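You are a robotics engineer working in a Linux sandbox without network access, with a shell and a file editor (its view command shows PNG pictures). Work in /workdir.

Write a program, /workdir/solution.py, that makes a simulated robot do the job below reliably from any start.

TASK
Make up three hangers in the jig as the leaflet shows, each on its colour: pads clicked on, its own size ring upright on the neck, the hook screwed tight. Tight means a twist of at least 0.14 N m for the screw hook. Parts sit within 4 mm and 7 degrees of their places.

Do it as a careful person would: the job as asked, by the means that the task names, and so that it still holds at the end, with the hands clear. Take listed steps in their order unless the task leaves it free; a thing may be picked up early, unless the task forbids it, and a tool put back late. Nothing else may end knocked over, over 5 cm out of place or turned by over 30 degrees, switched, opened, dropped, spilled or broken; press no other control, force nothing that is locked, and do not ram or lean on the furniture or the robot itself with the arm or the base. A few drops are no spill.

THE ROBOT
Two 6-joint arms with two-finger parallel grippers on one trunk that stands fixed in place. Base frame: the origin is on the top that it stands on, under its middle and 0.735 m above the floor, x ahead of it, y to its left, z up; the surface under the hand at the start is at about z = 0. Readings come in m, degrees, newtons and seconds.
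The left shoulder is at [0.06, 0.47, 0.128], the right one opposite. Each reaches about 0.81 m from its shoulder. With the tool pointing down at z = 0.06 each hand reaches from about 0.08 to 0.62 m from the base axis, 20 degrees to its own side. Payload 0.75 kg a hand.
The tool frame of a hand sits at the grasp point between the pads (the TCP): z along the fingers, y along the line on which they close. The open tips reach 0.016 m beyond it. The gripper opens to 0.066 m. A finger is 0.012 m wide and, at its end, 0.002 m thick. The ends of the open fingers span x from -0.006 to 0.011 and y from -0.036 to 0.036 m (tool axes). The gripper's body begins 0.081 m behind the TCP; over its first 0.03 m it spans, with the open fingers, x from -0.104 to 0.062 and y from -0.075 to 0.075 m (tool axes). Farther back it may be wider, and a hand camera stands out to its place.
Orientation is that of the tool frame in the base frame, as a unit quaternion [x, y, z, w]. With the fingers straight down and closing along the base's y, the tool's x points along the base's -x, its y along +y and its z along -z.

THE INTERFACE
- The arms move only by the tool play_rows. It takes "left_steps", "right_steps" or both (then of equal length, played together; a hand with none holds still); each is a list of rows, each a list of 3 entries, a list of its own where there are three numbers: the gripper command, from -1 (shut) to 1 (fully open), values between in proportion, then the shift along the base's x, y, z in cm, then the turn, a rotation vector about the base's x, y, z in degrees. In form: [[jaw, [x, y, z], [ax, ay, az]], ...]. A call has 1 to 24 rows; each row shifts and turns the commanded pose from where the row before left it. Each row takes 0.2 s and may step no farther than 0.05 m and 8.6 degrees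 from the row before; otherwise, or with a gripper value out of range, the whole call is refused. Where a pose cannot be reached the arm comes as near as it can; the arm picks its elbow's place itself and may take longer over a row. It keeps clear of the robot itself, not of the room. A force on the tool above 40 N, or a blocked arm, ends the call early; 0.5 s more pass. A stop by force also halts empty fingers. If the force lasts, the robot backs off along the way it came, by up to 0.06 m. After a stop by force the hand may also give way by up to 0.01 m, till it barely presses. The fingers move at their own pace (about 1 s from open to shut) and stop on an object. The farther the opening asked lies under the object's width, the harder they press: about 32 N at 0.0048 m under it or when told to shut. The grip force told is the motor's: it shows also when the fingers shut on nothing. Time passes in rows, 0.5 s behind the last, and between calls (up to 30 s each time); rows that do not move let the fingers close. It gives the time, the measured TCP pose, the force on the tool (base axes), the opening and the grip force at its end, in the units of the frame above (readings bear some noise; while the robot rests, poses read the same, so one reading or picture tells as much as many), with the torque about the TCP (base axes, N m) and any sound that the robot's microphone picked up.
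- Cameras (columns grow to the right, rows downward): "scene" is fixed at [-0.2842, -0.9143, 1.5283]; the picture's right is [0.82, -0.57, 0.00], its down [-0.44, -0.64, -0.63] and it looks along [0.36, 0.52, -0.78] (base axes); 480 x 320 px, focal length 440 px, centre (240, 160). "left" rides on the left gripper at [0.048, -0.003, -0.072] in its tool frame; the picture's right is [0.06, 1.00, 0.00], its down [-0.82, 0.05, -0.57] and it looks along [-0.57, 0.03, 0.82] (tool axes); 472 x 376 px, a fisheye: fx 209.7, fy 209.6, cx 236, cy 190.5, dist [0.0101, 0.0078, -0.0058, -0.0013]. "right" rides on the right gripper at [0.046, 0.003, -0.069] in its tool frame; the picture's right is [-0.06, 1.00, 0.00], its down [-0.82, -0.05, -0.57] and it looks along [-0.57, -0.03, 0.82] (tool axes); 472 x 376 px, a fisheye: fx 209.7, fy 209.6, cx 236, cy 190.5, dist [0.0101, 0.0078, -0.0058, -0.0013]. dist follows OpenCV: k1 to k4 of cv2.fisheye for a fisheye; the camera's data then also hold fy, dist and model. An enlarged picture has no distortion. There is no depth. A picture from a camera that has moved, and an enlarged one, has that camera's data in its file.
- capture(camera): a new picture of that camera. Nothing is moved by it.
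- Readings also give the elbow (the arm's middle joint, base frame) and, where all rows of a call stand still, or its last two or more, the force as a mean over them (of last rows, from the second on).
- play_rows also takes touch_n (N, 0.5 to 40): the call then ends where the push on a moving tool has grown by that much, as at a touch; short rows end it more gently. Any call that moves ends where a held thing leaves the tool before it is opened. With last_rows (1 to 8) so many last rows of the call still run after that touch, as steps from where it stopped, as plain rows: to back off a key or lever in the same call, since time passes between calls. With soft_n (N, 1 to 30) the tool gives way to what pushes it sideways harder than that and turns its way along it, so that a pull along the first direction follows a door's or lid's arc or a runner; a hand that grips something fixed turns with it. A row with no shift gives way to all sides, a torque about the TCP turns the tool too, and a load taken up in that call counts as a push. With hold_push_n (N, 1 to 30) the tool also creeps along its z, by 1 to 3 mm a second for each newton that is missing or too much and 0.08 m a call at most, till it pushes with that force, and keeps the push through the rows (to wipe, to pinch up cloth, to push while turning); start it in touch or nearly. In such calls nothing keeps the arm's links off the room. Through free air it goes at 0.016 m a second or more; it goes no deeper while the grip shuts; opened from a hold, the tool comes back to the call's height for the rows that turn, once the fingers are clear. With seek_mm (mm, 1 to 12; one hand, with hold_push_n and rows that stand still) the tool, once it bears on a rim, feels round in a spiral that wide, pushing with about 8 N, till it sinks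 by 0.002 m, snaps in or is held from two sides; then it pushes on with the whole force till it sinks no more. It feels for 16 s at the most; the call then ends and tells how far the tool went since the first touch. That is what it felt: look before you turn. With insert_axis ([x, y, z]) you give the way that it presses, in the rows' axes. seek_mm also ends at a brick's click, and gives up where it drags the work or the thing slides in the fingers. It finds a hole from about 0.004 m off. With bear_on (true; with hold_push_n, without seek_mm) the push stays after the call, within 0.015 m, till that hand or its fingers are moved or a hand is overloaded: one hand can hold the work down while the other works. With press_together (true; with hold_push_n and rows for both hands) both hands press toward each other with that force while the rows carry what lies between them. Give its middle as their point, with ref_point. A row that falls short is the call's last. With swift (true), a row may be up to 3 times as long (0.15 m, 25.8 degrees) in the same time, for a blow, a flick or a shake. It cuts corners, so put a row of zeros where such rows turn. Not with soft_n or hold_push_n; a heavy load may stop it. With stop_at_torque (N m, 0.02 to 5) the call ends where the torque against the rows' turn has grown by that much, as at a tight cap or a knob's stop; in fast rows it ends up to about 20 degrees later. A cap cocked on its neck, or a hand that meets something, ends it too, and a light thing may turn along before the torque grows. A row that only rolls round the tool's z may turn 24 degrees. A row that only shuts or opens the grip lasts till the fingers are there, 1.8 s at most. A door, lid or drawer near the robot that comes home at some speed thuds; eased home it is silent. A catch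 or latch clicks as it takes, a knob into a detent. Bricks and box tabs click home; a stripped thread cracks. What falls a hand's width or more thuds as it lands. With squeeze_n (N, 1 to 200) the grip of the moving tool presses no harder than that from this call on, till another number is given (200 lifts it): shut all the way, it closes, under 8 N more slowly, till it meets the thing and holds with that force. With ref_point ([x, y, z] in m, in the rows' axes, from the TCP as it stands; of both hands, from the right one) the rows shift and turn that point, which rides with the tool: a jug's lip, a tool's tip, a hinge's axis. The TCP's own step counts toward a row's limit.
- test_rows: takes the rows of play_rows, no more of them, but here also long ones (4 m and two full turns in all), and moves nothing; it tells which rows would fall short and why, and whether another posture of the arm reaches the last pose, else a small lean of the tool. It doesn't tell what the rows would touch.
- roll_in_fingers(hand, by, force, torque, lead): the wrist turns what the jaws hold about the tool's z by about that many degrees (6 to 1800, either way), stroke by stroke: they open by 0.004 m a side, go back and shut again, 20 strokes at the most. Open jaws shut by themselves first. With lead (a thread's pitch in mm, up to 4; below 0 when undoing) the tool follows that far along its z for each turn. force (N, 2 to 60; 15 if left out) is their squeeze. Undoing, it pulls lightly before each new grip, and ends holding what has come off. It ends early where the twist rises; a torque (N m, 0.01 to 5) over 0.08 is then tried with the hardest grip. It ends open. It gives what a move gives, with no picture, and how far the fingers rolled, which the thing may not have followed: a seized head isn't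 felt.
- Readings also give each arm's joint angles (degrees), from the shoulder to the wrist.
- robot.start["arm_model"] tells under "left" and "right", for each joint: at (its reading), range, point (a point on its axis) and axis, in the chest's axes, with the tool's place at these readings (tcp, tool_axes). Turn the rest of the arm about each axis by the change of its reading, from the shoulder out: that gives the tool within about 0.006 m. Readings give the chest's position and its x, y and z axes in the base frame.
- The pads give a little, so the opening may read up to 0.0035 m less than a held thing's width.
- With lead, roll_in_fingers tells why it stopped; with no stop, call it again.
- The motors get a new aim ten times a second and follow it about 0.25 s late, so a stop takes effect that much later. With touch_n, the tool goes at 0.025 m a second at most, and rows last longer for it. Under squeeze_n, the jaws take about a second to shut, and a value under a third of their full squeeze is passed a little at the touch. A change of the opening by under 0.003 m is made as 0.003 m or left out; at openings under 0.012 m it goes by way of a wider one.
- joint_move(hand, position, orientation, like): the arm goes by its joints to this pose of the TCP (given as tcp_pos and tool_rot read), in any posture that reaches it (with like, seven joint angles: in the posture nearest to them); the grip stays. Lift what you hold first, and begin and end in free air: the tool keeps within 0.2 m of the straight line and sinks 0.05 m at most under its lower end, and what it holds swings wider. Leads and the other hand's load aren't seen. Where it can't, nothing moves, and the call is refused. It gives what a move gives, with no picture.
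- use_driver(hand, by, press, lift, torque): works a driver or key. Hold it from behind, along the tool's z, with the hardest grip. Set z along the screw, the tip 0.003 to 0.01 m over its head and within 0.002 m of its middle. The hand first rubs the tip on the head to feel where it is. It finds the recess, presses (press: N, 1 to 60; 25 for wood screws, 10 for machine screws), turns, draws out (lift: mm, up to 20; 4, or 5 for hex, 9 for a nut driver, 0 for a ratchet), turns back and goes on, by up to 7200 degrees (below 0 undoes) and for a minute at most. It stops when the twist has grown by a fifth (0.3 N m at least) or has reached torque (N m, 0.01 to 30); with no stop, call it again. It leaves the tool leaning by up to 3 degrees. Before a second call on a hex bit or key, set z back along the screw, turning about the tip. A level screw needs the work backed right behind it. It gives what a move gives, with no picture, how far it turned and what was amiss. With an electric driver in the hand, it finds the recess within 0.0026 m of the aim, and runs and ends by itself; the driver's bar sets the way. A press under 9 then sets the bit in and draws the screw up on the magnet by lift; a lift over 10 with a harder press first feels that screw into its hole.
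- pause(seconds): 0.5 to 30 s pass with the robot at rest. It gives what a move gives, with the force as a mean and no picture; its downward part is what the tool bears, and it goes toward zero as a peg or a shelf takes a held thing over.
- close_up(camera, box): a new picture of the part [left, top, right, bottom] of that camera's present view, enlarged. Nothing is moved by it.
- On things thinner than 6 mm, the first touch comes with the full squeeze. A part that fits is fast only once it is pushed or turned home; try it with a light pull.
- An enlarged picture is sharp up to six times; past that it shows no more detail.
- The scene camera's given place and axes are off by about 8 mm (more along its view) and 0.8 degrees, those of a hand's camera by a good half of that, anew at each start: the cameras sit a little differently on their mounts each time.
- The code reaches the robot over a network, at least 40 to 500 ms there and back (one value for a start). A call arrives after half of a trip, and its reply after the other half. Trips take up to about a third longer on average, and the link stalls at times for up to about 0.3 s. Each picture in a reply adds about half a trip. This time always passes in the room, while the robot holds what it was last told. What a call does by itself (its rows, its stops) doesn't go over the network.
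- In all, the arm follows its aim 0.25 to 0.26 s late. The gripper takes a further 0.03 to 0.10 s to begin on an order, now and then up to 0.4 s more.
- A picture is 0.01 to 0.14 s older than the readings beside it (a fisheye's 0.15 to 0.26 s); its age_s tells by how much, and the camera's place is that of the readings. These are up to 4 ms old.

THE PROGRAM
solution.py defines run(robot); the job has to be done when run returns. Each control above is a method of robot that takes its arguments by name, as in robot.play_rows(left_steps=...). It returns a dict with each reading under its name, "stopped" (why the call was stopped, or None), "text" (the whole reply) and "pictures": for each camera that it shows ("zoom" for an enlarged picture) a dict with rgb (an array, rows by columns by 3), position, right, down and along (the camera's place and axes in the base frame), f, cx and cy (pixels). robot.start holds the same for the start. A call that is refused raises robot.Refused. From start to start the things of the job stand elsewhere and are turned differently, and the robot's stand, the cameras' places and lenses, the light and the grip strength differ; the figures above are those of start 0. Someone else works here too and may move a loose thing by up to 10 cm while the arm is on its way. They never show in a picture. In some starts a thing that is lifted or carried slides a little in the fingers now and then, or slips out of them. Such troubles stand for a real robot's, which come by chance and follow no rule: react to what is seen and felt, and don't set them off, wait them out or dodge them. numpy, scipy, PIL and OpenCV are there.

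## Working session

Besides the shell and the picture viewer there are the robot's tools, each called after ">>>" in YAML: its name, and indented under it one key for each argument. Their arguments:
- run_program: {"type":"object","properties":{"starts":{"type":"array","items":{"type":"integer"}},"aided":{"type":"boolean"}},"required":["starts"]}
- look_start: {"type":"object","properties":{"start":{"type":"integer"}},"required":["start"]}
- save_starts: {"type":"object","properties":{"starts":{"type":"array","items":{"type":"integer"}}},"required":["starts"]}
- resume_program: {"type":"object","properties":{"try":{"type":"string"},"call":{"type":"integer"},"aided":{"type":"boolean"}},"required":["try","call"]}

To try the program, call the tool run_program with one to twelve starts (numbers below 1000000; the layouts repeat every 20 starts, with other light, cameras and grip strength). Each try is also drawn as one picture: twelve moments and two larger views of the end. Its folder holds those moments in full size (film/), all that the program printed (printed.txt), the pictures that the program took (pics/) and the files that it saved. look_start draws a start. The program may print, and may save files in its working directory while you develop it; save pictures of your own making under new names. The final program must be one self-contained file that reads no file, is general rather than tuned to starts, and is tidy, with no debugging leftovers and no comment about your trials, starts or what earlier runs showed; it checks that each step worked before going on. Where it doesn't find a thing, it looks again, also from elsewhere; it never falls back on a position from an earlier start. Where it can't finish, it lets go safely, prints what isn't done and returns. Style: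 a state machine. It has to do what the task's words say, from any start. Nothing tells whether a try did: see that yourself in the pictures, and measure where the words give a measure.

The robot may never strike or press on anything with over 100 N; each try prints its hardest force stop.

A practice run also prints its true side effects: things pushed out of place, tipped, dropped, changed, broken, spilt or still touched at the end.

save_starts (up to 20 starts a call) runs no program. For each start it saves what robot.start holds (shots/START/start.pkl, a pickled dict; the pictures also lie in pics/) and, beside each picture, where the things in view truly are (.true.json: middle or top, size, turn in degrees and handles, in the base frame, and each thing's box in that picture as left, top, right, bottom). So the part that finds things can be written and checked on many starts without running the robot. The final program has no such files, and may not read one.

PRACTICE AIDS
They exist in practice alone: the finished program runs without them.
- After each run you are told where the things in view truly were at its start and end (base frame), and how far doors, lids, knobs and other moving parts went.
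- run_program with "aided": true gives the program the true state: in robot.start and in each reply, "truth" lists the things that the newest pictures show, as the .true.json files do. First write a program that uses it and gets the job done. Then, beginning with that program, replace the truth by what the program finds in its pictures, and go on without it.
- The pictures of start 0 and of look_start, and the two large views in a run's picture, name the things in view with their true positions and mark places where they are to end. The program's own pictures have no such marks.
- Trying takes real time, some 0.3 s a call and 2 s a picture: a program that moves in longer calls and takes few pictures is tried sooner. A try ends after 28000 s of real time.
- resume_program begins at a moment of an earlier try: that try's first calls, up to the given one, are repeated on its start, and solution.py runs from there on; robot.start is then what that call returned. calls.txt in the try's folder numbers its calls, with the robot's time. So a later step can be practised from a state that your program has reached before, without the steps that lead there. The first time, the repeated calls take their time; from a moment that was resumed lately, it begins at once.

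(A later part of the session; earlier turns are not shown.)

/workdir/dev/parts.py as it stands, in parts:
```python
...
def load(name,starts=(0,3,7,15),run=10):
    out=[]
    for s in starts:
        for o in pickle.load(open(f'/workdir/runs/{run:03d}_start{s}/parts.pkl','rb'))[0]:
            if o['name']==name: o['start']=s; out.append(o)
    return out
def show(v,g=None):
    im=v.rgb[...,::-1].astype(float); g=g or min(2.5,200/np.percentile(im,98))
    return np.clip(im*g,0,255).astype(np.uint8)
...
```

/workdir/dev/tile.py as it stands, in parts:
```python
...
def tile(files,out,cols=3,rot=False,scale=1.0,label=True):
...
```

```bash
cd /workdir && cat src/f_arm.py src/g_setup.py
```

```text
from e_kinematics import *  # DEV


# ---------------------------------------------------------------------------------------------
# One arm: moving, gripping and looking
# ---------------------------------------------------------------------------------------------

WIDE = 0.066
SAG = np.array([0, 0.65, 0.55, 0, 0.1, 0])
STICTION = np.array([0.12, 0.57, 0.4, 0.12, 0.18, 0.2])


class Trouble(Exception):
    """A step did not go as planned."""


class Link:
    """Passes calls on to the robot, and keeps its newest readings and what it has heard."""

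    def __init__(self, robot):
        self.robot = robot
        self.readings = robot.start
        self.sounds = []

    def call(self, control, **arguments):
        try:
            reply = getattr(self.robot, control)(**arguments)
        except self.robot.Refused as refusal:
            raise Trouble(f"{control} was refused: {refusal}") from None
        if "time" in reply:
            self.readings = reply
            self.sounds += [line for line in reply["text"].splitlines() if "sound" in line or "heard" in line]
        return reply


class Arm:
    def __init__(self, link, side):
        self.link, self.side = link, side
        self.signs = np.array([-1, 1, 1, -1, 1, -1]) if side == "left" else np.ones(6)
        self.kinematics = Kinematics(pose(SHOULDERS[side]))
        self.lens = View(link.readings["pictures"][side])
        self.told_mount = inv(self.read_pose()) @ self.lens.frame
        self.mount = self.told_mount
        self.leads = {1: STICTION - SAG, -1: -STICTION - SAG}
        self.aim = self.joints - SAG
        self.aim_known = False
        self.opening = WIDE

    def reading(self, name):
        return self.link.readings[f"{self.side}_{name}"]

    def read_pose(self):
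        return pose(self.reading("tcp_pos"), Rotation.from_quat(self.reading("tool_rot")).as_matrix())

    def read_joints(self, told):
        return solve(pose(-SHOULDERS[self.side]) @ told)

    @property
    def joints(self):
        return self.read_joints(self.read_pose())

    @property
    def tool(self):
        return self.kinematics.tool(self.joints)

    @property
    def width(self):
        return self.reading("grip_width")

    # Moving

    def anchor(self):
        """In free air, gives the robot its aim outright, since stops and pushes shift the aim."""
        if not self.aim_known:
            self.aim = self.joints - SAG
            told = links(self.aim)[2]
            self.link.call("joint_move", hand=self.side, position=(told[:3, 3] + SHOULDERS[self.side]).tolist(),
                           orientation=Rotation.from_matrix(told[:3, :3]).as_quat().tolist(),
                           like=np.insert(self.aim * self.signs, 2, 0).tolist())
            self.aim_known = True

    def play(self, aims, **options):
        """Plays one row for each aim. Tells whether they all ran."""
        jaw = float(np.clip(2 * self.opening / WIDE - 1, -1, 1))
        for first in range(0, len(aims), 24):
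            batch = np.array([self.aim, *aims[first:first + 24]])
            told = links(batch)[2]
            rows = [[jaw, (100 * (b - a)[:3, 3]).tolist(), turn_of(b[:3, :3] @ a[:3, :3].T).tolist()]
                    for a, b in zip(told, told[1:])]
            reply = self.link.call("play_rows", **{f"{self.side}_steps": rows}, **options)
            self.aim = batch[-1]
            cut_short = bool(reply["stopped"]) or "out of reach" in reply["text"]
            if cut_short:
                self.aim = self.joints - SAG
            if cut_short or "hold_push_n" in options or "soft_n" in options:
                self.aim_known = False
            if cut_short:
                return False
        return True

    def aims_along(self, path, stride):
        """Aims that draw the joints along a path in spite of their sag and friction."""
        aims, before, lead = [], self.joints, self.aim - self.joints
        for joints in path:
            change = joints - before
            wanted = np.where(change > 0, self.leads[1], self.leads[-1])
            lead = lead + (wanted - lead) * np.clip((np.abs(change) - 0.02) / 0.08, 0, 1)
            last, before = (aims or [self.aim])[-1], joints
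            for count in itertools.count(1):
                steps = np.linspace(last, joints + lead, count + 1)
                told = links(steps)[2]
                moves = differences(told[:-1], told[1:])
                if (np.linalg.norm(moves[:, :3], axis=1).max() < stride
                        and np.linalg.norm(moves[:, 3:], axis=1).max() < math.radians(8.3)):
                    break
            aims += list(steps[1:])
        return aims

    def follow(self, path, stride=0.04, rest=1, free=True, **options):
        """Moves through joint angles. In free air it learns how the joints trail."""
        last_leg = path[-1] - (path[-2] if len(path) > 1 else self.joints)
        before = self.joints
        aims = self.aims_along(path, stride)
        done = self.play(aims + aims[-1:] * rest, **options)
        if done and free:
            for way, leads in self.leads.items():
                moved = (way * last_leg > 0.05) & (way * (self.joints - before) > 0.12)
                seen = np.clip(self.aim - self.joints, way * STICTION - SAG - 1.2, way * STICTION - SAG + 1.2)
                leads[moved] += 0.5 * (seen - leads)[moved]
        return done

    def line(self, start, goal, step=0.012):
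        distance, degrees = gap(start, goal)
        count = max(1, math.ceil(distance / step), math.ceil(degrees / 6))
        return self.kinematics.joints(np.array([blend(start, goal, k / count) for k in range(1, count + 1)]))

    def slide(self, goal, step=0.012, **options):
        """Moves the tool along a straight line. Tells whether it ran to the end."""
        path = self.line(self.tool, goal, step)
        if leeway(path).min() < min(-4, leeway(self.joints) - 1):
            raise Trouble("the way is out of reach")
        return self.follow(path, **options)

    def settle(self, goal, point=(0, 0, 0), within=1 * MM, tries=4):
        """Corrects the pose till a point that rides on the tool is where the goal has it."""
        for _ in range(tries):
            if norm(put(goal, point) - put(self.tool, point)) < within and gap(goal, self.tool)[1] < 1:
                break
            self.follow([self.kinematics.joints(goal)])
        return norm(put(goal, point) - put(self.tool, point))

    def clear(self, room, joints, opening, margin, under=None, load=None):
        """Which postures are in range and keep the arm, the hand and its load off things."""
        elbow, wrist, _ = links(joints + np.degrees(self.kinematics.values[6:12]))
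        tools = self.kinematics.tool(joints)
        crook = hinge(2, joints[..., 0]) @ hinge(1, joints[..., 1]) @ (UPPER_ARM * Z)
        limb = np.stack([crook] + [elbow + share * (wrist - elbow) for share in (0, 0.4, 0.6, 0.8, 1)], -2)
        limb = np.concatenate([put(self.kinematics.shoulder, limb),
                               (tools[..., :3, 3] - 0.16 * tools[..., :3, 2])[..., None, :]], -2)
        clear = (limb[..., 2] - room.level(limb, 0.04)).min(-1) > 0.04
        clear &= room.admits(tools, opening, margin, under)
        return clear if load is None else clear & (room.headroom(tools, load, margin) > margin)

    def route(self, room, start, goal, load=None):
        """A clear path between two postures, by way of raised ones where need be."""
        opening = max(self.opening, self.width)
        for margin in (0.02, 0.008, 0.003):
            for up, down in ((0, 0), (5, 5), (12, 0), (0, 12), (12, 12), (22, 10), (10, 22), (22, 22), (38, 38)):
                corners = [start, start - np.eye(6)[1] * up, goal - np.eye(6)[1] * down, goal]
                path = np.vstack([np.linspace(a, b, 2 + int(np.abs(b - a).max() / 1.5))
                                  for a, b in zip(corners, corners[1:])])
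                spots = self.kinematics.tool(path)[:, :3, 3]
                way = np.minimum(np.linalg.norm(spots - spots[0], axis=1), np.linalg.norm(spots - spots[-1], axis=1))
                way += np.minimum(np.abs(path - start).max(1), np.abs(path - goal).max(1)) * MM
                if (self.clear(room, path[way > 0.008], opening, 0.003, load=load).all()
                        and self.clear(room, path[way > 2.5 * margin], opening, margin, load=load).all()):
                    return [b for a, b in zip(corners, corners[1:]) if np.any(a != b)] or [goal]
        return None

    def travel(self, room, goal, load=None):
        self.anchor()
        path = self.route(room, self.joints, goal, load)
        if path is None:
            raise Trouble("there is no clear way")
        if not self.follow(path, rest=2):
            raise Trouble("the arm was stopped on its way")

    def grip(self, opening, **options):
        self.opening = opening
        self.play([self.aim] * 2, **options)
        return self.width

    # Looking

    def look(self, points=None, least=60):
        """A picture, enlarged round the points if there are any."""
        if points is None:
            picture = self.link.call("capture", camera=self.side)["pictures"][self.side]
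        else:
            lens = self.lens
            lens.frame = self.tool @ self.mount
            pixels = lens.pixels(points)
            half = min(max(np.ptp(pixels, axis=0).max() / 2 + 8, least / 2), 140)
            middle = np.clip((pixels.min(0) + pixels.max(0)) / 2, half, [lens.width - half, lens.height - half])
            box = [int(value) for value in (*(middle - half), *(middle + half))]
            picture = self.link.call("close_up", camera=self.side, box=box)["pictures"]["zoom"]
        view = View(picture)
        view.joints = self.read_joints(view.frame @ inv(self.told_mount))
        view.fingers = fingers_at(self.width)
        self.pose_view(view)
        return view

    def pose_view(self, view):
        """Sets a view where the newest knowledge of the arm has it."""
        view.tool = self.kinematics.tool(view.joints)
        view.frame = view.tool @ self.mount
        view.screens = [(shape, inv(self.mount) @ place, 1.5 * MM) for shape, place in view.fingers]

    def find_mount(self):
        """Fits the fingers in the hand's own pictures, which tells how the camera sits on the hand."""
        views = []
        for opening in (0.02, 0.043, WIDE):
            self.grip(opening)
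            whole = self.link.call("capture", camera=self.side)["pictures"][self.side]
            self.told_mount = inv(self.read_pose()) @ View(whole).frame
            middle = self.link.call("close_up", camera=self.side, box=[126, 100, 346, 320])["pictures"]["zoom"]
            for picture in (whole, middle):
                views.append(View(picture))
                views[-1].frame, views[-1].fingers = self.told_mount, fingers_at(self.width)
        pivot = pose(self.told_mount[:3, 3])
        options = dict(parts=lambda view: [(shape, inv(pivot) @ place) for shape, place in view.fingers],
                       spread=np.array([0.004] * 3 + [0.4] * 3), only=lambda points: points[:, 2] > -0.0285, pitch=4)
        rough = Fit(views[::2], pivot=pivot, reaches=(28, 16, 8, 4), **options)
        fit = Fit(views, pivot=rough.pivot, reaches=(6, 4, 3), **options)
        if fit.share > 0.6:
            self.mount = pivot @ inv(fit.pivot) @ self.told_mount
        return fit.share > 0.6

    def take_bearings(self, view, others=(), guesses=(np.eye(4),)):
        """Fits the bench in a view, and learns from that where the tool is."""
        spread = np.minimum(self.kinematics.spread(view.joints), [0.008] * 3 + [3] * 3)
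        blur = 3 * (spread[:3].max() / 0.25 + math.radians(spread[3:].max())) * view.focal[0]
        reaches = [reach for reach in (25, 12) if reach < 2 * blur] + [5, 3]
        best = None
        for guess in guesses:
            tool = view.tool @ guess
            view.frame = tool @ self.mount
            fit = Fit([view], [(BENCH, inv(tool))], tool, 3 * spread, reaches, others)
            if best is None or fit.share > best[0].share:
                best = fit, tidy(inv(fit.motion) @ tool)
            if fit.share > 0.75:
                break
        fit, tool = best
        found = fit.share > 0.6 and fit.count > 60
        if found:
            self.kinematics.learn(view.joints, tool, fit.doubt)
        self.pose_view(view)
        return found
from f_arm import *  # DEV


# ---------------------------------------------------------------------------------------------
# Finding the jig, and calibrating an arm on it
# ---------------------------------------------------------------------------------------------

def painted(rgb, colour):
    """Where a picture shows the paint of the parts of that colour."""
    r, g, b = np.moveaxis(rgb, -1, 0)
    total = r + g + b + 30
    if colour == YELLOW:
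        return (g - b > 0.235 * total) & (r - g < 0.22 * total)
    if colour == RED:
        return (r - g > 0.26 * total) & (g - b < 0.1 * total)
    return b - r > 0.11 * total


def blobs(mask, least):
    """The pixels (column, row) of each patch of a mask."""
    count, labels, stats, _ = cv2.connectedComponentsWithStats(mask.astype(np.uint8))
    return [np.argwhere(labels == n)[:, ::-1] for n in range(1, count) if stats[n, cv2.CC_STAT_AREA] >= least]


def guess_jig(view):
    """Poses of the jig that go with the red and blue patches in a view, the likeliest first."""
    rgb = cv2.GaussianBlur(view.rgb.astype(np.float32), (0, 0), 1)
    patches = {}
    for colour in (RED, BLUE):
        boxes = [cv2.minAreaRect(view.on_level(blob, PLATE_TOP * MM)[:, :2].astype(np.float32) / MM)
                 for blob in blobs(painted(rgb, colour), 120)]
        patches[colour] = [box for box in boxes if 25 < min(box[1]) < 60 and 50 < max(box[1]) < 120]
    guesses = []
    for red, blue in itertools.product(patches[RED], patches[BLUE]):
        way = np.subtract(blue[0], red[0])
        if abs(norm(way) - PITCH) < 25:
            whole = max(red, blue, key=lambda box: max(box[1]))
            yaw = heading(way) + wrap(whole[2] - heading(way), 90)
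            place = pose((*np.multiply(whole[0], MM), 0), turn(Z * yaw)) @ pose(-X * PITCH * MM * (whole is blue))
            guesses.append((abs(norm(way) - PITCH), place))
    return [place for _, place in sorted(guesses, key=lambda guess: guess[0])]


def posture(arm, place, yaw=0.0, lean=0.0):
    """Joint angles for a pose in the robot's own frame; y and yaw count towards the arm's side."""
    side = np.sign(SHOULDERS[arm.side][1])
    return arm.read_joints(pose(np.multiply(place, (1, side, 1)), pointing(side * yaw, lean)))


def park(arm):
    return posture(arm, (0.27, 0.5, 0.27), 0, 0)


def calibrate_camera(arm):
    for place, yaw, lean in (((0.38, 0.40, 0.31), 10, 45), ((0.30, 0.50, 0.30), 40, 40), ((0.33, 0.3, 0.3), 0, 0)):
        arm.anchor()
        arm.follow([posture(arm, place, yaw, lean)], rest=2)
        if arm.find_mount():
            return
    raise Trouble(f"the {arm.side} camera does not show its fingers")


def find_jig(arm):
    tilts = [spin(axis * 4 * way) for axis in (Z, X, Y) for way in (1, -1)]
    for place, yaw in (((0.29, 0.09, 0.25), -10), ((0.24, 0.03, 0.25), -30), ((0.33, 0.25, 0.27), -45),
                       ((0.2, 0.15, 0.3), 0)):
        arm.follow([posture(arm, place, yaw)], rest=2)
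        arm.kinematics = Kinematics(pose(SHOULDERS[arm.side]))
        view = arm.look()
        for jig in guess_jig(view):
            arm.kinematics = Kinematics(inv(jig) @ pose(SHOULDERS[arm.side]))
            arm.pose_view(view)
            pivots = [inv(view.tool) @ tilt @ view.tool for tilt in tilts]
            if arm.take_bearings(view, guesses=[np.eye(4), *pivots]):
                return [view]
    raise Trouble("the jig is not in sight")


def calibrate_joints(arm):
    """Looks at the jig from different postures. Returns the views."""
    views = find_jig(arm)
    nods = [spin(axis * 3 * way) for axis in (Z, X, Y) for way in (1, -1)]
    for place, yaw, lean in (((0.34, 0.10, 0.22), -60, 10), ((0.36, 0.20, 0.21), -90, 30), ((0.3, 0.02, 0.21), 45, -20),
                             ((0.24, 0.12, 0.21), 0, 25), ((0.37, 0.13, 0.21), -150, 5), ((0.38, 0.05, 0.23), -20, 15)):
        arm.follow([posture(arm, place, yaw, lean)], rest=2)
        view = arm.look()
        if arm.take_bearings(view, guesses=[np.eye(4), *nods]):
            views.append(view)
    if len(views) < 4:
        raise Trouble(f"the {arm.side} arm could not be calibrated")
    for view in views:
        arm.pose_view(view)
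    return views
```

```bash
cd /workdir && for f in dev/boot.py dev/lib.py dev/vis.py dev/bundle.py dev/parts.py dev/pm.py dev/t17.py dev/stops.py dev/truth.py solution.py; do echo "#### $f"; cat $f; done
```

```text
#### dev/boot.py
import sys,pickle,os,time; sys.path[:0]=['/workdir/dev','/workdir/src']
from g_setup import *
from lib import Log
np.set_printoptions(suppress=True,linewidth=200,precision=2)
def boot(robot):
    rb=Log(robot); link=Link(rb); arms={s:Arm(link,s) for s in ('left','right')}
    for a in arms.values(): calibrate_camera(a)
    for a in arms.values():
        a.views=calibrate_joints(a); a.follow([park(a)])
    return rb,link,arms
def save(name,link,*state):
    rb=link.robot; link.robot=None
    pickle.dump((link,*state),open(name+'.ck','wb')); link.robot=rb; print('checkpoint',name,'call',rb.n)
def load(robot,path):
    st=pickle.load(open(path,'rb')); st[0].robot=Log(robot); return (st[0].robot,*st)
def truth(link):
    """things in the jig's frame, gathered over all replies"""
    return link.readings.get('truth')
#### dev/lib.py
"""Development helpers: logging robot wrapper and simple motion."""
import pickle, os, math, time
import numpy as np
from scipy.spatial.transform import Rotation as Rot
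DOWN=np.array([[-1.,0,0],[0,1,0],[0,0,-1]])
def Rz(d): return Rot.from_euler('z',d,degrees=True).as_matrix()
def Ry(d): return Rot.from_euler('y',d,degrees=True).as_matrix()
def Rx(d): return Rot.from_euler('x',d,degrees=True).as_matrix()
def rv(R): return Rot.from_matrix(R).as_rotvec(degrees=True)
def ex(v): return Rot.from_rotvec(v,degrees=True).as_matrix()
def tool(yaw=0,pitch=0,roll=0):
    """pitch>0 leans the fingers away from the camera side (forward at yaw 0)."""
    return Rz(yaw)@Ry(-pitch)@Rx(roll)@DOWN
class Log:
    def __init__(s,robot):
        s.robot=robot; s.start=robot.start; s.Refused=robot.Refused; s.n=0; s.last=dict(robot.start)
        s.f=open('log.pkl','wb'); s.tag=''
        pickle.dump(('start',{},robot.start,'',time.time()),s.f)
    def __getattr__(s,name):
        def call(**kw):
            r=getattr(s.robot,name)(**kw); s.n+=1
            if 'time' in r: s.last=r
            pickle.dump((name,kw,r,s.tag,time.time()),s.f); s.f.flush()
            return r
        return call
def readlog(run):
    import glob
    p=glob.glob(f'/workdir/runs/{run:03d}_*/log.pkl')[0] if isinstance(run,int) else f'/workdir/runs/{run[0]:03d}_start{run[1]}/log.pkl' if isinstance(run,tuple) else run
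    out=[]
    with open(p,'rb') as f:
        while True:
            try: out.append(pickle.load(f))
            except (EOFError,pickle.UnpicklingError): break
    return out
class Arm:
    def __init__(s,rb,side):
        s.rb=rb; s.side=side; s.p,s.R=s.meas(); s.jaw=1.0
    def meas(s):
        r=s.rb.last
        return np.array(r[s.side+'_tcp_pos']),Rot.from_quat(r[s.side+'_tool_rot']).as_matrix()
    def get(s,k): return s.rb.last[s.side+'_'+k]
    def go(s,p=None,R=None,jaw=None,step=0.035,astep=7.,still=0,**kw):
        p=s.p if p is None else np.array(p,float); R=s.R if R is None else R
        if jaw is not None: s.jaw=jaw
        d=p-s.p; a=rv(R@s.R.T)
        n=max(1,int(math.ceil(max(np.linalg.norm(d)/step,np.linalg.norm(a)/astep))))
        rows=[[s.jaw,list(map(float,d*100/n)),list(map(float,a/n))]]*n+[[s.jaw,[0,0,0],[0,0,0]]]*still
        for i in range(0,len(rows),24):
            r=s.rb.play_rows(**{s.side+'_steps':rows[i:i+24]},**kw)
            if r['stopped']: break
        s.p,s.R=p,R
        if r['stopped']:
            print('stopped',s.rb.n,r['stopped']); s.p,s.R=s.meas()
        return r
    def err(s):
        p,R=s.meas(); return np.round((p-s.p)*1000,1),np.round(rv(R@s.R.T),1)
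    def cap(s): return s.rb.capture(camera=s.side)['pictures'][s.side]
    def zoom(s,box): return s.rb.close_up(camera=s.side,box=[int(b) for b in box])['pictures']['zoom']
def project(pic,P):
    P=np.atleast_2d(P)-pic['position']
    c=np.stack([P@pic['right'],P@pic['down'],P@pic['along']],1)
    if pic.get('model')=='fisheye':
        r=np.hypot(c[:,0],c[:,1]); t=np.arctan2(r,c[:,2]); k=pic['dist']
        td=t*(1+k[0]*t**2+k[1]*t**4+k[2]*t**6+k[3]*t**8)
        return np.stack([pic['cx']+pic['f']*td*c[:,0]/r,pic['cy']+pic['fy']*td*c[:,1]/r],1)
    return np.stack([pic['cx']+pic['f']*c[:,0]/c[:,2],pic['cy']+pic['f']*c[:,1]/c[:,2]],1)
UP=np.hypot(0.05955,0.3); BEND=math.degrees(math.atan2(0.05955,0.3))
LO=np.array([-175,-104,2,-175,-105,-175.]); HI=np.array([175,70,178,175,126,175.])
def sgn(side): return 1. if side=='right' else -1.
def shoulder(side): return np.array([0.06,-0.47*sgn(side),0.128])
def joints(side,r):
    q=np.delete(np.array(r[side+'_joint angles'],float),2); q[[0,3,5]]*=sgn(side); return q
def fk(side,q):
    A=Rz(q[0]); B=A@Ry(q[1]); C=B@Ry(q[2]); R=C@Rz(q[3])@Ry(q[4])@Rz(q[5])
    return shoulder(side)+B@[0.05955,0,0.3]+C@[0,0,0.3]+R@[0,0,0.1997],R
def ik(side,p,R,like=None):
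    w=p-R[:,2]*0.1997-shoulder(side); r=np.hypot(w[0],w[1]); d=np.linalg.norm(w)
    c=(d*d-UP*UP-0.09)/(2*UP*0.3)
    if abs(c)>1: return None
    e=math.acos(c); q1=math.degrees(math.atan2(w[1],w[0]))
    q2=math.degrees(math.atan2(r,w[2])-math.atan2(0.3*math.sin(e),UP+0.3*c))-BEND; q3=math.degrees(e)+BEND
    M=(Rz(q1)@Ry(q2+q3)).T@R
    q5=math.degrees(math.acos(np.clip(M[2,2],-1,1)))
    return np.array([q1,q2,q3,math.degrees(math.atan2(M[1,2],M[0,2])),q5,math.degrees(math.atan2(M[2,1],-M[2,0]))])
def qrows(A,qs):
    rows=[]
    for q in qs:
        p,R=fk(A.side,q); rows.append([A.jaw,list(map(float,(p-A.p)*100)),list(map(float,rv(R@A.R.T)))]); A.p,A.R=p,R
    return rows
def qplay(A,qs,**kw):
    rows=qrows(A,qs)
    for i in range(0,len(rows),24):
        r=A.rb.play_rows(**{A.side+'_steps':rows[i:i+24]},**kw)
        if r['stopped'] or 'out of reach' in r['text']: print('PROBLEM',A.rb.n,r['stopped'],[k for k in r if 'reach' in k])
    return r
def qgo(A,q,still=3,**kw):
    q0=ik(A.side,A.p,A.R); n=max(1,int(np.ceil(np.abs(q-q0).max()/5)))
    while True:
        qs=[q0+(q-q0)*k/n for k in range(n+1)]; T=[fk(A.side,x) for x in qs]
        if all(np.linalg.norm(a[0]-b[0])<0.04 and np.linalg.norm(rv(a[1]@b[1].T))<8 for a,b in zip(T,T[1:])): break
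        n+=1
    return qplay(A,qs[1:]+[q]*still,**kw)
#### dev/vis.py
import sys,json,glob,pickle; sys.path.insert(0,'/workdir/src')
from c_models import *
from tile import tile
from lib import readlog,joints
np.set_printoptions(suppress=True,linewidth=200,precision=2)
def loadpic(f):
    p={k:np.array(v) if isinstance(v,list) else v for k,v in json.load(open(f[:-4]+'.json')).items()}
    p['rgb']=cv2.imread(f)[...,::-1].copy(); return p
COL={ANY:(255,255,255),BRIGHT:(0,255,0),DARK:(255,0,255),WOOD:(255,255,0),RED:(255,255,0),YELLOW:(255,0,0),BLUE:(0,255,255)}
def draw(view,items,s=2,gain=1.,pitch=3,text=None,others=()):
    im=cv2.resize(np.clip(view.rgb[...,::-1]*float(gain),0,255).astype(np.uint8),None,fx=s,fy=s,interpolation=cv2.INTER_CUBIC)
    for n,(sh,pl) in enumerate(items):
        o=Outline(view,sh,pl,list(items[:n])+list(items[n+1:])+list(others),pitch)
        for p,c in zip(o.pixels,o.colour):
            cv2.circle(im,tuple(np.round(((p+0.5)*s-0.5)*16).astype(int)),8,COL[int(c)],-1,cv2.LINE_AA,4)
    if text: cv2.putText(im,text,(4,16),0,0.55,(0,255,0),1)
    return im
def logviews(run):
    """(index, side, View, last reading) for every picture of a logged run"""
    l=readlog(run); last=l[0][2]; out=[]
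    for i,(name,kw,r,tag,_) in enumerate(l):
        if 'time' in r: last=r
        for c,p in r.get('pictures',{}).items():
            side=kw.get('camera',c)
            v=View(p); v.side=side; v.reading=last; v.index=i; v.zoom=c=='zoom'; v.tag=tag; v.truth=r.get('truth')
            out.append(v)
    return out
def tcp(r,side): return pose(r[side+'_tcp_pos'],Rotation.from_quat(r[side+'_tool_rot']).as_matrix())
#### dev/bundle.py
from vis import *
from scipy.spatial import cKDTree
import scipy.sparse as sp
def nudge(d): return pose(np.array(d[:3])*MM,turn(d[3:6]))
def bundle(make,params,sig,groups,reaches,pitch=4,verbose=True):
    """make(**params)->dict of shapes. groups: list of dict(x,sigma,obs=fn(x)->[(view,frame,key,place,others)])"""
    names=list(sig); p0=np.array([params[n] for n in names],float); p=p0.copy(); ps=np.array([sig[n] for n in names])
    for g in groups: g.setdefault('x0',g['x'].copy())
    for reach in reaches:
        mk=lambda p:make(**{**params,**dict(zip(names,p))})
        S=mk(p); dS=[mk(p+1e-4*e) for e in np.eye(len(p))]
        trees={k:cKDTree(s.samples[:,:3]) for k,s in S.items()}
        A=[];B=[];O=[];W=[]
        for g in groups:
            obs=g['obs'](g['x']); dobs=[g['obs'](g['x']+1e-4*e) for e in np.eye(len(g['x']))]
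            a=[];b=[];n=0
            for i,(v,fr,key,pl,oth) in enumerate(obs):
                v.frame=fr
                o=Outline(v,S[key],pl,[(S[k],q) for k,q in oth],pitch,g.get('only')); o.find(reach*getattr(v,'rs',1))
                if not len(o.pixels): continue
                idx=trees[key].query(o.local)[1]
                sh=lambda fr,pl,loc:((v.project(put(inv(fr)@pl,loc))-o.pixels)*o.across).sum(1)*1e4
                a.append(np.column_stack([sh(fr,pl,d[key].samples[idx,:3]) if len(d[key].samples)==len(S[key].samples) else np.zeros(len(idx)) for d in dS]) if names else np.zeros((len(idx),0)))
                b.append(np.column_stack([sh(d[i][1],d[i][3],o.local) for d in dobs]))
                O.append(o.offsets); W.append(o.strengths); n+=len(idx)
            A+=a; B.append(np.vstack(b) if b else np.zeros((0,len(g['x'])))); g['n']=n
        J=sp.hstack([sp.csr_matrix(np.vstack(A)),sp.block_diag(B)]).tocsr(); O=np.vstack(O); W=np.vstack(W)
        s=np.concatenate([ps]+[g['sigma'] for g in groups]); before=np.concatenate([p-p0]+[g['x']-g['x0'] for g in groups]); ch=np.zeros(len(s))
        for width in np.geomspace(max(reach/2,1),max(reach/10,0.6),8):
            miss=O-(J@ch)[:,None]; w=W*np.exp(-0.5*(miss/width)**2); w/=w.sum(1,keepdims=True)+0.1
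            sc=1/(4*width**2); N=sc*(J.T@sp.diags(w.sum(1))@J).toarray()+np.diag(s**-2.)
            ch+=np.linalg.solve(N,sc*J.T@(w*miss).sum(1)-(before+ch)/s**2)
        p+=ch[:len(p)]; k=len(p); r=0; m=(W*(np.abs(miss)<1.5)).max(1)>0.25
        for g in groups:
            g['x']=g['x']+ch[k:k+len(g['x'])]; k+=len(g['x']); g['share']=m[r:r+g['n']].mean() if g['n'] else 0; r+=g['n']
        if verbose: print('reach',reach,'n',len(O),'share %.2f'%m.mean(),'rms %.2f'%np.sqrt((w*miss**2).sum()/w.sum()))
    sd=np.sqrt(np.diag(np.linalg.inv(N)))
    if verbose: print(', '.join(f'{n}={a:.2f}({b:.2f})' for n,a,b in zip(names,p,sd)))
    return {**params,**dict(zip(names,p))}
#### dev/parts.py
from vis import *
from f_arm import *
def load(name,starts=(0,3,7,15),run=10):
    out=[]
    for s in starts:
        for o in pickle.load(open(f'/workdir/runs/{run:03d}_start{s}/parts.pkl','rb'))[0]:
            if o['name']==name: o['start']=s; out.append(o)
    return out
def show(v,g=None):
    im=v.rgb[...,::-1].astype(float); g=g or min(2.5,200/np.percentile(im,98))
    return np.clip(im*g,0,255).astype(np.uint8)
def rect(v,T,xr,zr,res,y=0.,step=10,g=None):
    u,w=np.meshgrid(np.arange(*xr,res),np.arange(zr[1],zr[0],-res)); P=put(T,np.stack([u,0*u+y,w],-1)*MM)
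    im=v.colours(v.pixels(P))[...,::-1]; im=np.clip(im*(g or 200/np.percentile(im,97)),0,255).astype(np.uint8).copy(); o=im.copy()
    for a in range(-(-xr[0]//step)*step,xr[1],step): x=round((a-xr[0])/res); cv2.line(o,(x,0),(x,9999),(0,255,0)); cv2.putText(im,str(a),(x-8,im.shape[0]-3),0,.35,(0,0,255))
    for a in range(-(-zr[0]//step)*step,zr[1],step): y_=round((zr[1]-a)/res); cv2.line(o,(0,y_),(9999,y_),(0,255,0)); cv2.putText(im,str(a),(2,y_+3),0,.35,(0,0,255))
    return cv2.addWeighted(im,.75,o,.25,0)
#### dev/pm.py
from parts import *
from bundle import bundle,nudge as nd
XS=[0,13,22,31,42,55,66,74,82,90,136,140]
HP=dict(**{f't{i}':z for i,z in enumerate([72.5,72.5,70.5,65.5,56.5,44,34.5,29.5,27,26,26,22])},**{f'b{i}':z for i,z in enumerate([44.,44,43,38.5,30,19,9,3.5,0.8,0,0,4])},
        w0=5.,w1=5.5,w2=6.,w3=4.5,bev=1.,nr=7.5,ntop=88.,cr=10.,ctop=71.,cbot=66.5,hr=3.,px=114.,pr=3.3,ptop=33.,pch=1.,L=140.)
def hanger(colour,**p):
    s=Shape(1.5); xs=np.array(XS[:-1]+[p['L']],float); w=np.interp(XS,[13,55,90,136,140],[p['w0'],p['w1'],p['w2'],p['w2'],p['w3']]); e=p['bev']
    half=[[(x,y,z) for y,z in ((h-e,b),(h,b+e),(h,t-e),(h-e,t),(e-h,t),(-h,t-e),(-h,b+e),(e-h,b))] for x,h,t,b in zip(xs,w,[p[f't{i}'] for i in range(12)],[p[f'b{i}'] for i in range(12)])]
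    loops=np.concatenate([np.array(half[:0:-1])*[-1,1,1],half[1:]])
    s.loft(loops,colour,60,solid=False)
    for a,b in zip(loops,loops[1:]): s.lump([a,b])
    s.lathe([(p['cr'],p['cbot']),(p['cr'],p['ctop'])],ANY,spacing=.7)
    s.lathe([(p['nr'],p['ctop']-1),(p['nr'],p['ntop'])],ANY,spacing=.7)
    s.mark(circle(p['hr'],p['ntop'],16),DARK,.7)
    for k in (-1,1): s.lathe([(p['pr'],25),(p['pr'],p['ptop']-1.5),(p['pr']-p['pch'],p['ptop'])],ANY,(k*p['px'],0,0),16,spacing=.7)
    return s
PP=dict(a=22.,b=17.,n=4.,z1=12.,s2=.86,z2=18.3,s3=.5,z3=20.4,z4=21.,cw=6.75,ch=10.)
def pad(**p):
    s=Shape(1.); t=(np.arange(40)+.5)*2*np.pi/40; r=(np.abs(np.cos(t))**p['n']+np.abs(np.sin(t))**p['n'])**(-1/p['n'])
    plan=np.c_[p['a']*r*np.cos(t),p['b']*r*np.sin(t)]
    loops=np.array([np.c_[plan*k,0*t+z] for k,z in ((1,0),(1,p['z1']),(p['s2'],p['z2']),(p['s3'],p['z3']),(.1,p['z4']))])
    s.loft(loops,BRIGHT,70,solid=False,spacing=2.5)
    s.samples=s.samples[(np.abs(s.samples[:,1])>6.9*MM)|(s.samples[:,2]>10.2*MM)]
    x=p['a']*(1-(p['cw']/p['b'])**p['n'])**(1/p['n'])
    for k in (-1,1):
        c=np.array([(k*x,-p['cw'],0),(k*x,-p['cw'],p['ch']),(k*(p['a']-.05),p['cw'],p['ch']),(k*x,p['cw'],0)]); c[2,0]=k*x
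        s.edges(c[:-1],c[1:],np.tile(k*X,(3,1)),np.array([Y,-Z,-Y]),BRIGHT,1,.8)
        side=plan[k*plan[:,1]>p['cw']]; side=np.vstack([side,[(x,k*p['cw']),(-x,k*p['cw'])]]); s.lump([np.c_[side,0*side[:,0]+z] for z in (0,11)])
    l=loops.copy(); l[0,:,2]=p['ch']; s.lump(l)
    return s
RP=dict(ro=13.5,ri=8.,h=15.)
def ring(colour,**p):
    s=Shape(1.); prof=[(p['ri'],0),(p['ro'],0),(p['ro'],p['h']),(p['ri'],p['h']),(p['ri'],0)]
    s.lathe(prof,colour,solid=False); s.samples[np.hypot(*s.samples[:,:2].T)<10*MM,12]=ANY
    L=np.array([circle(r,z,32) for r,z in prof[:4]]); L=np.concatenate([L,L[:,:1]],1)
    for k in range(0,32,2): s.lump(L[:,k:k+3:2])
    return s
KP=dict(w=2.,k=22.,R=21.,cz=50.5,cx=0.,a0=-42.,a1=207.,fr=10.,ft=3.,sr=2.75,sl=12.,sc=.7)
def hook(**p):
    s=Shape(1.); a=np.radians(np.linspace(p['a0'],p['a1'],13))
    path=np.vstack([[(0,0,2),(0,0,p['k'])],np.c_[p['cx']+p['R']*np.cos(a),0*a,p['cz']+p['R']*np.sin(a)]])
    d=unit(np.diff(path,axis=0)); t=unit(np.vstack([d[:1],d[1:]+d[:-1],d[-1:]])); n=np.cross(Y,t); c=circle(p['w'],0,12)
    n/=np.r_[1,(t[1:]*d).sum(1)][:,None]
    loops=path[:,None]+c[:,:1]*n[:,None]+c[:,1:2]*Y
    s.loft(loops,ANY,179,solid=False,spacing=1.3)
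    for u,v in zip(loops,loops[1:]): s.lump([u,v])
    s.lathe([(p['fr'],0),(p['fr'],p['ft'])],ANY,spacing=.7)
    s.lathe([(p['sr']-p['sc'],-p['sl']),(p['sr'],1.5-p['sl']),(p['sr'],0.5)],ANY,sides=16,crease=179,spacing=.7)
    return s
def group(obs,key,T,sig=(2,2,1,1,1,3),whole=False):
    vs=[o['zoom'] for o in obs if o['found']]; fr=[v.frame.copy() for v in vs]
    for v in vs: v.rs=2
    def f(x): return [(v,fr[i]@nd(x[6+6*i:12+6*i]),key,T@nd(x[:6]),[]) for i,v in enumerate(vs)]
    return dict(x=np.zeros(6+6*len(vs)),sigma=np.r_[sig,np.tile([.4,.4,.3,.12,.12,.1],len(vs))],obs=f)
def sheet(groups,S,name='../view/t.png',n=12,cols=4,scale=.8):
    ims=[]
    for g in groups:
        for v,fr,key,pl,_ in g['obs'](g['x']):
            v.frame=fr; ims.append(draw(v,[(S[key],pl)],1,200/np.percentile(v.rgb,98),pitch=5))
    tile(ims[:n],name,cols,scale=scale)
#### dev/t17.py
from pm import *
groups=[]
for s in (0,3,7,15):
    O=load('neck',(s,))+load('end',(s,))+load('hanger',(s,)); t=O[0]['t']; c=O[0]['c']
    groups.append(group(O,'h',pose((*c[:2],.011),turn(Z*t['yaw'])),(1,1,.1,.3,.1,.5)))
mk=lambda **p:{'h':hanger(BLUE,**p)}
P=bundle(mk,HP,{k:1. for k in HP if k not in('t0','b0','b9','b10')},groups,[5,3,2,2,1.5])
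print([np.round(g['x'][:6],2) for g in groups],[g['share'] for g in groups])
sheet(groups,mk(**P))
#### dev/stops.py
from vis import *
import sys
for st in sys.argv[2:]:
    l=readlog((int(sys.argv[1]),int(st)))
    for i,(name,kw,r,tag,t) in enumerate(l):
        if i==0 or 'text' not in r: continue
        extra=[x for x in r['text'].splitlines() if not x.startswith(('left_','right_','chest','time:','left joints','right joints','stops so far','picture','truth'))]
        if 'time' in r and (r['stopped'] or extra):
            s='left' if 'left_steps' in kw or kw.get('hand')=='left' else 'right'
            print(st,i,name,r['time'],s,len(kw.get(s+'_steps',[])),r[s+'_tcp_pos'],joints(s,r),r[s+'_ft_force'],[e[:230] for e in extra])
#### dev/truth.py
import json,pickle
def things(s):
    out={}
    for c in ['scene','left','right']:
        for t in json.load(open(f'/workdir/shots/{s}/pics/000_{c}.true.json'))['things']:
            out[(t['name'],tuple(t['centre']))]=t
    return sorted(out.values(),key=lambda t:t['name'].split()[-1]+t['name'])
if __name__=='__main__':
  for s in range(20):
    d=pickle.load(open(f'/workdir/shots/{s}/start.pkl','rb'))
    print('---',s,d['left_tcp_pos'],d['right_tcp_pos'],d['pictures']['scene']['position'],d['pictures']['scene']['f'])
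    th=things(s)
    for k in ['jig','hanger','ring','pad','hook']:
        print('  ',k,' | '.join(f"{t['name'][0]} {t['centre'][0]*1000:.0f},{t['centre'][1]*1000:.0f},{t['centre'][2]*1000:.0f} y{t['yaw']:.0f} t{t['tilt']}" for t in th if t['name'].endswith(k)))
    print('  other',[t for t in th if t['name'].split()[-1] not in ['jig','hanger','ring','pad','hook']])
#### solution.py
import sys; sys.path.insert(0,'/workdir/dev')
from boot import *
def run(robot):
    rb,link,arms=boot(robot); save('cal',link,arms)
    from truth import things
    st=int(os.getcwd().split('start')[-1])%20; th=things(st); jig=[t for t in th if 'jig' in t['name']][0]
    items=[(BENCH,np.eye(4))]; obj=[]
    for t in th:
        if t is jig: continue
        c=np.array(t['centre'])-[*jig['centre'][:2],0]; s=Shape(9)
        if 'hanger' in t['name']: s.box((-140,-11,0),(140,11,100),ANY)
        else: s.box((-25,-25,0),(25,25,t['foot_top_z'][1]*1e3),ANY)
        items.append((s,pose((*c[:2],0),turn(Z*t['yaw'])))); obj.append((t,c))
    s=Shape(9); s.lump([(x,y,z) for y in (-290,290) for x,z in ((185,0),(340,290),(400,0))]); items.append((s,np.eye(4)))
    room=Room(items); rng=np.random.default_rng(st); out=[]
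    def around(arm,name,t,c,size,n,back):
        opts=[pose(c,turn(Z*az)@turn(Y*lean)@turn(Z*ro)@DOWNWARD)@pose((0,0,-back)) for az in range(0,360,30) for lean in (0,25,45,60) for ro in range(-180,180,45)]
        q=arm.kinematics.joints(np.array(opts)); ok=np.flatnonzero(leeway(q)>4); ok=ok[arm.clear(room,q[ok],WIDE,0.008)]
        dirs=unit(np.array([(o@arm.mount)[:3,3]-c for o in opts])); chosen=[]
        for k in range(n):
            if not len(ok): break
            score=-dirs[ok,2]*.3-np.abs(q[ok,5]-arm.joints[5])/900+(np.min([np.linalg.norm(dirs[ok]-dirs[j],axis=1) for j in chosen],0) if chosen else 2*dirs[ok,2])
            j=ok[np.argmax(score)]; chosen.append(j)
            try: arm.travel(room,q[j])
            except Trouble as e: print(e); continue
            v=arm.look(); found=arm.take_bearings(v)
            z=arm.look(c+size*crate((-1,-1,-1),(1,1,1),2)*1e3*0.6)
            out.append(dict(name=name,t=t,c=c,side=arm.side,whole=v,zoom=z,found=found))
    L,R=arms['left'],arms['right']
    seen={}
    for t,c in obj:
        k=t['name'].split()[-1]
        if k=='hanger': continue
        key=(k,t['tilt']>5 and k!='hook')
        seen[key]=seen.get(key,0)+1
        if seen[key]<=(2 if k=='hook' else 1) and c[1]<0: around(R,k,t,c,{'pad':.03,'ring':.02,'hook':.055}[k],5,0.05)
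    R.travel(room,park(R))
    t,c=min([o for o in obj if 'hanger' in o[0]['name']],key=lambda o:o[1][1]); d=turn(Z*t['yaw'])@X
    around(L,'neck',t,c+Z*0.03,0.03,5,0.05); around(L,'end',t,c-Z*0.028-d*0.115,0.035,4,0.06); around(L,'hanger',t,c,0.13,5,0.13)
    for o in out:
        for v in (o['whole'],o['zoom']): arms[o['side']].pose_view(v)
    pickle.dump((out,arms['left'].kinematics,arms['right'].kinematics),open('parts.pkl','wb'))
    print(len(out),sum(o['found'] for o in out),[a.leads for a in arms.values()])
```

View /workdir/start0/pics/000_scene.png

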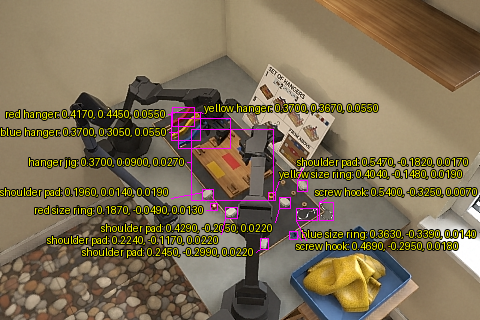

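```bash
cd /workdir && ls -la view && cd dev && cat tile.py && python3 -c "
from pm import *
for k in ('pad','ring','hook'):
    O=load(k)
    print(k,len(O))
    for o in O: print('  ',o['start'],o['t']['name'],np.round(o['c']*1e3),o['t']['yaw'],o['t']['tilt'],o['t']['size'],o['found'])
" | uniq -c
python3 -c "
from pm import *
O=load('pad')
tile([show(o['zoom']) for o in O][:24],'../view/t.png',6,scale=.55)
"
```

```text
total 30404
drwxr-xr-x 2 agent agent    4096 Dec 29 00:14 .
drwxr-xr-x 9 agent agent    4096 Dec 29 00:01 ..
-rw-r--r-- 1 agent agent 2031375 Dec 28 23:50 a.png
-rw-r--r-- 1 agent agent 2169523 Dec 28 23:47 b.png
-rw-r--r-- 1 agent agent 3779723 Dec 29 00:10 g.png
-rw-r--r-- 1 agent agent 1372052 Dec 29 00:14 leaf.png
-rw-r--r-- 1 agent agent 3128468 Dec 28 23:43 m_left0.png
-rw-r--r-- 1 agent agent 2131137 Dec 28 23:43 m_left1.png
-rw-r--r-- 1 agent agent 3044927 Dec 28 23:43 m_right0.png
-rw-r--r-- 1 agent agent 1995654 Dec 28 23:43 m_right1.png
-rw-r--r-- 1 agent agent 3118735 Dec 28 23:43 m_scene0.png
-rw-r--r-- 1 agent agent 2001922 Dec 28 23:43 m_scene1.png
-rw-r--r-- 1 agent agent 2452702 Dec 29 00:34 t.png
-rw-r--r-- 1 agent agent 2227158 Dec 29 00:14 t1.png
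-rw-r--r-- 1 agent agent 1654642 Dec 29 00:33 t2.png
import sys,cv2,numpy as np
def tile(files,out,cols=3,rot=False,scale=1.0,label=True):
    ims=[]
    for f in files:
        im=cv2.imread(f) if isinstance(f,str) else f
        if rot: im=im[::-1,::-1].copy()
        if scale!=1: im=cv2.resize(im,None,fx=scale,fy=scale,interpolation=cv2.INTER_CUBIC if scale>1 else cv2.INTER_AREA)
        if label and isinstance(f,str): cv2.putText(im,f.split('/')[-1][:-4],(4,14),0,0.5,(0,255,0),1)
        ims.append(im)
    h=max(i.shape[0] for i in ims); w=max(i.shape[1] for i in ims)
    cols=min(cols,len(ims)); rows=-(-len(ims)//cols)
    o=np.zeros((rows*h,cols*w,3),np.uint8)
    for k,i in enumerate(ims): o[k//cols*h:k//cols*h+i.shape[0],k%cols*w:k%cols*w+i.shape[1]]=i
    cv2.imwrite(out,o)
if __name__=='__main__':
    import argparse
    a=argparse.ArgumentParser(); a.add_argument('files',nargs='+'); a.add_argument('-o',default='/workdir/view/t.png'); a.add_argument('-c',type=int,default=3); a.add_argument('-r',action='store_true'); a.add_argument('-s',type=float,default=1)
    a=a.parse_args(); tile(a.files,a.o,a.c,a.r,a.s)
      1 pad 37
      5    0 shoulder pad [  59. -295.   22.] 100.0 0 [0.044, 0.034, 0.021] True
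      5    0 shoulder pad [ 177. -272.   17.] 72.0 27 [0.044, 0.034, 0.021] True
      5    3 shoulder pad [-164. -207.   22.] 70.0 0 [0.044, 0.034, 0.021] True
      5    3 shoulder pad [ 175. -417.   17.] -85.0 27 [0.044, 0.034, 0.021] True
      1    7 shoulder pad [-158. -321.   22.] -5.0 0 [0.044, 0.034, 0.021] False
      1    7 shoulder pad [-158. -321.   22.] -5.0 0 [0.044, 0.034, 0.021] True
      5    7 shoulder pad [ 166. -429.   17.] 117.0 19 [0.044, 0.034, 0.021] True
      5    15 shoulder pad [-115. -210.   22.] -90.0 0 [0.044, 0.034, 0.021] True
      1    15 shoulder pad [-175. -272.   17.] -123.0 27 [0.044, 0.034, 0.021] True
      1    15 shoulder pad [-175. -272.   17.] -123.0 27 [0.044, 0.034, 0.021] False
      3    15 shoulder pad [-175. -272.   17.] -123.0 27 [0.044, 0.034, 0.021] True
      1 ring 28
      2    0 blue size ring [  -7. -429.   14.] -43.0 36 [0.027, 0.027, 0.015] True
      1    0 blue size ring [  -7. -429.   14.] -43.0 36 [0.027, 0.027, 0.015] False
      2    0 blue size ring [  -7. -429.   14.] -43.0 36 [0.027, 0.027, 0.015] True
      5    0 yellow size ring [  34. -238.   19.] -45.0 0 [0.027, 0.027, 0.015] True
      5    3 blue size ring [  76. -199.   19.] -54.0 0 [0.027, 0.027, 0.015] True
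      5    7 blue size ring [  57. -329.   19.] -108.0 0 [0.027, 0.027, 0.015] True
      2    15 blue size ring [ -15. -447.    8.] -109.0 0 [0.027, 0.027, 0.015] True
      1    15 blue size ring [ -15. -447.    8.] -109.0 0 [0.027, 0.027, 0.015] False
      5    15 yellow size ring [ 174. -247.   14.] -134.0 36 [0.027, 0.027, 0.015] True
      1 hook 40
      5    0 screw hook [144. -92.  17.] 138.0 97 [0.047, 0.02, 0.086] True
      1    0 screw hook [ 170. -415.    7.] -13.0 96 [0.047, 0.02, 0.086] True
      1    0 screw hook [ 170. -415.    7.] -13.0 96 [0.047, 0.02, 0.086] False
      3    0 screw hook [ 170. -415.    7.] -13.0 96 [0.047, 0.02, 0.086] True
      5    3 screw hook [-137. -103.   18.] -25.0 96 [0.047, 0.02, 0.086] True
      5    3 screw hook [  86. -320.   18.] -65.0 96 [0.047, 0.02, 0.086] True
      5    7 screw hook [ 179. -357.   12.] -68.0 86 [0.047, 0.02, 0.086] True
      5    7 screw hook [ -56. -195.   18.] 131.0 96 [0.047, 0.02, 0.086] True
      2    15 screw hook [-116. -314.   18.] -75.0 96 [0.047, 0.02, 0.086] True
      1    15 screw hook [-116. -314.   18.] -75.0 96 [0.047, 0.02, 0.086] False
      1    15 screw hook [-116. -314.   18.] -75.0 96 [0.047, 0.02, 0.086] True
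      1    15 screw hook [-116. -314.   18.] -75.0 96 [0.047, 0.02, 0.086] False
      5    15 screw hook [ 115. -283.   56.] -55.0 0 [0.047, 0.02, 0.086] True
```

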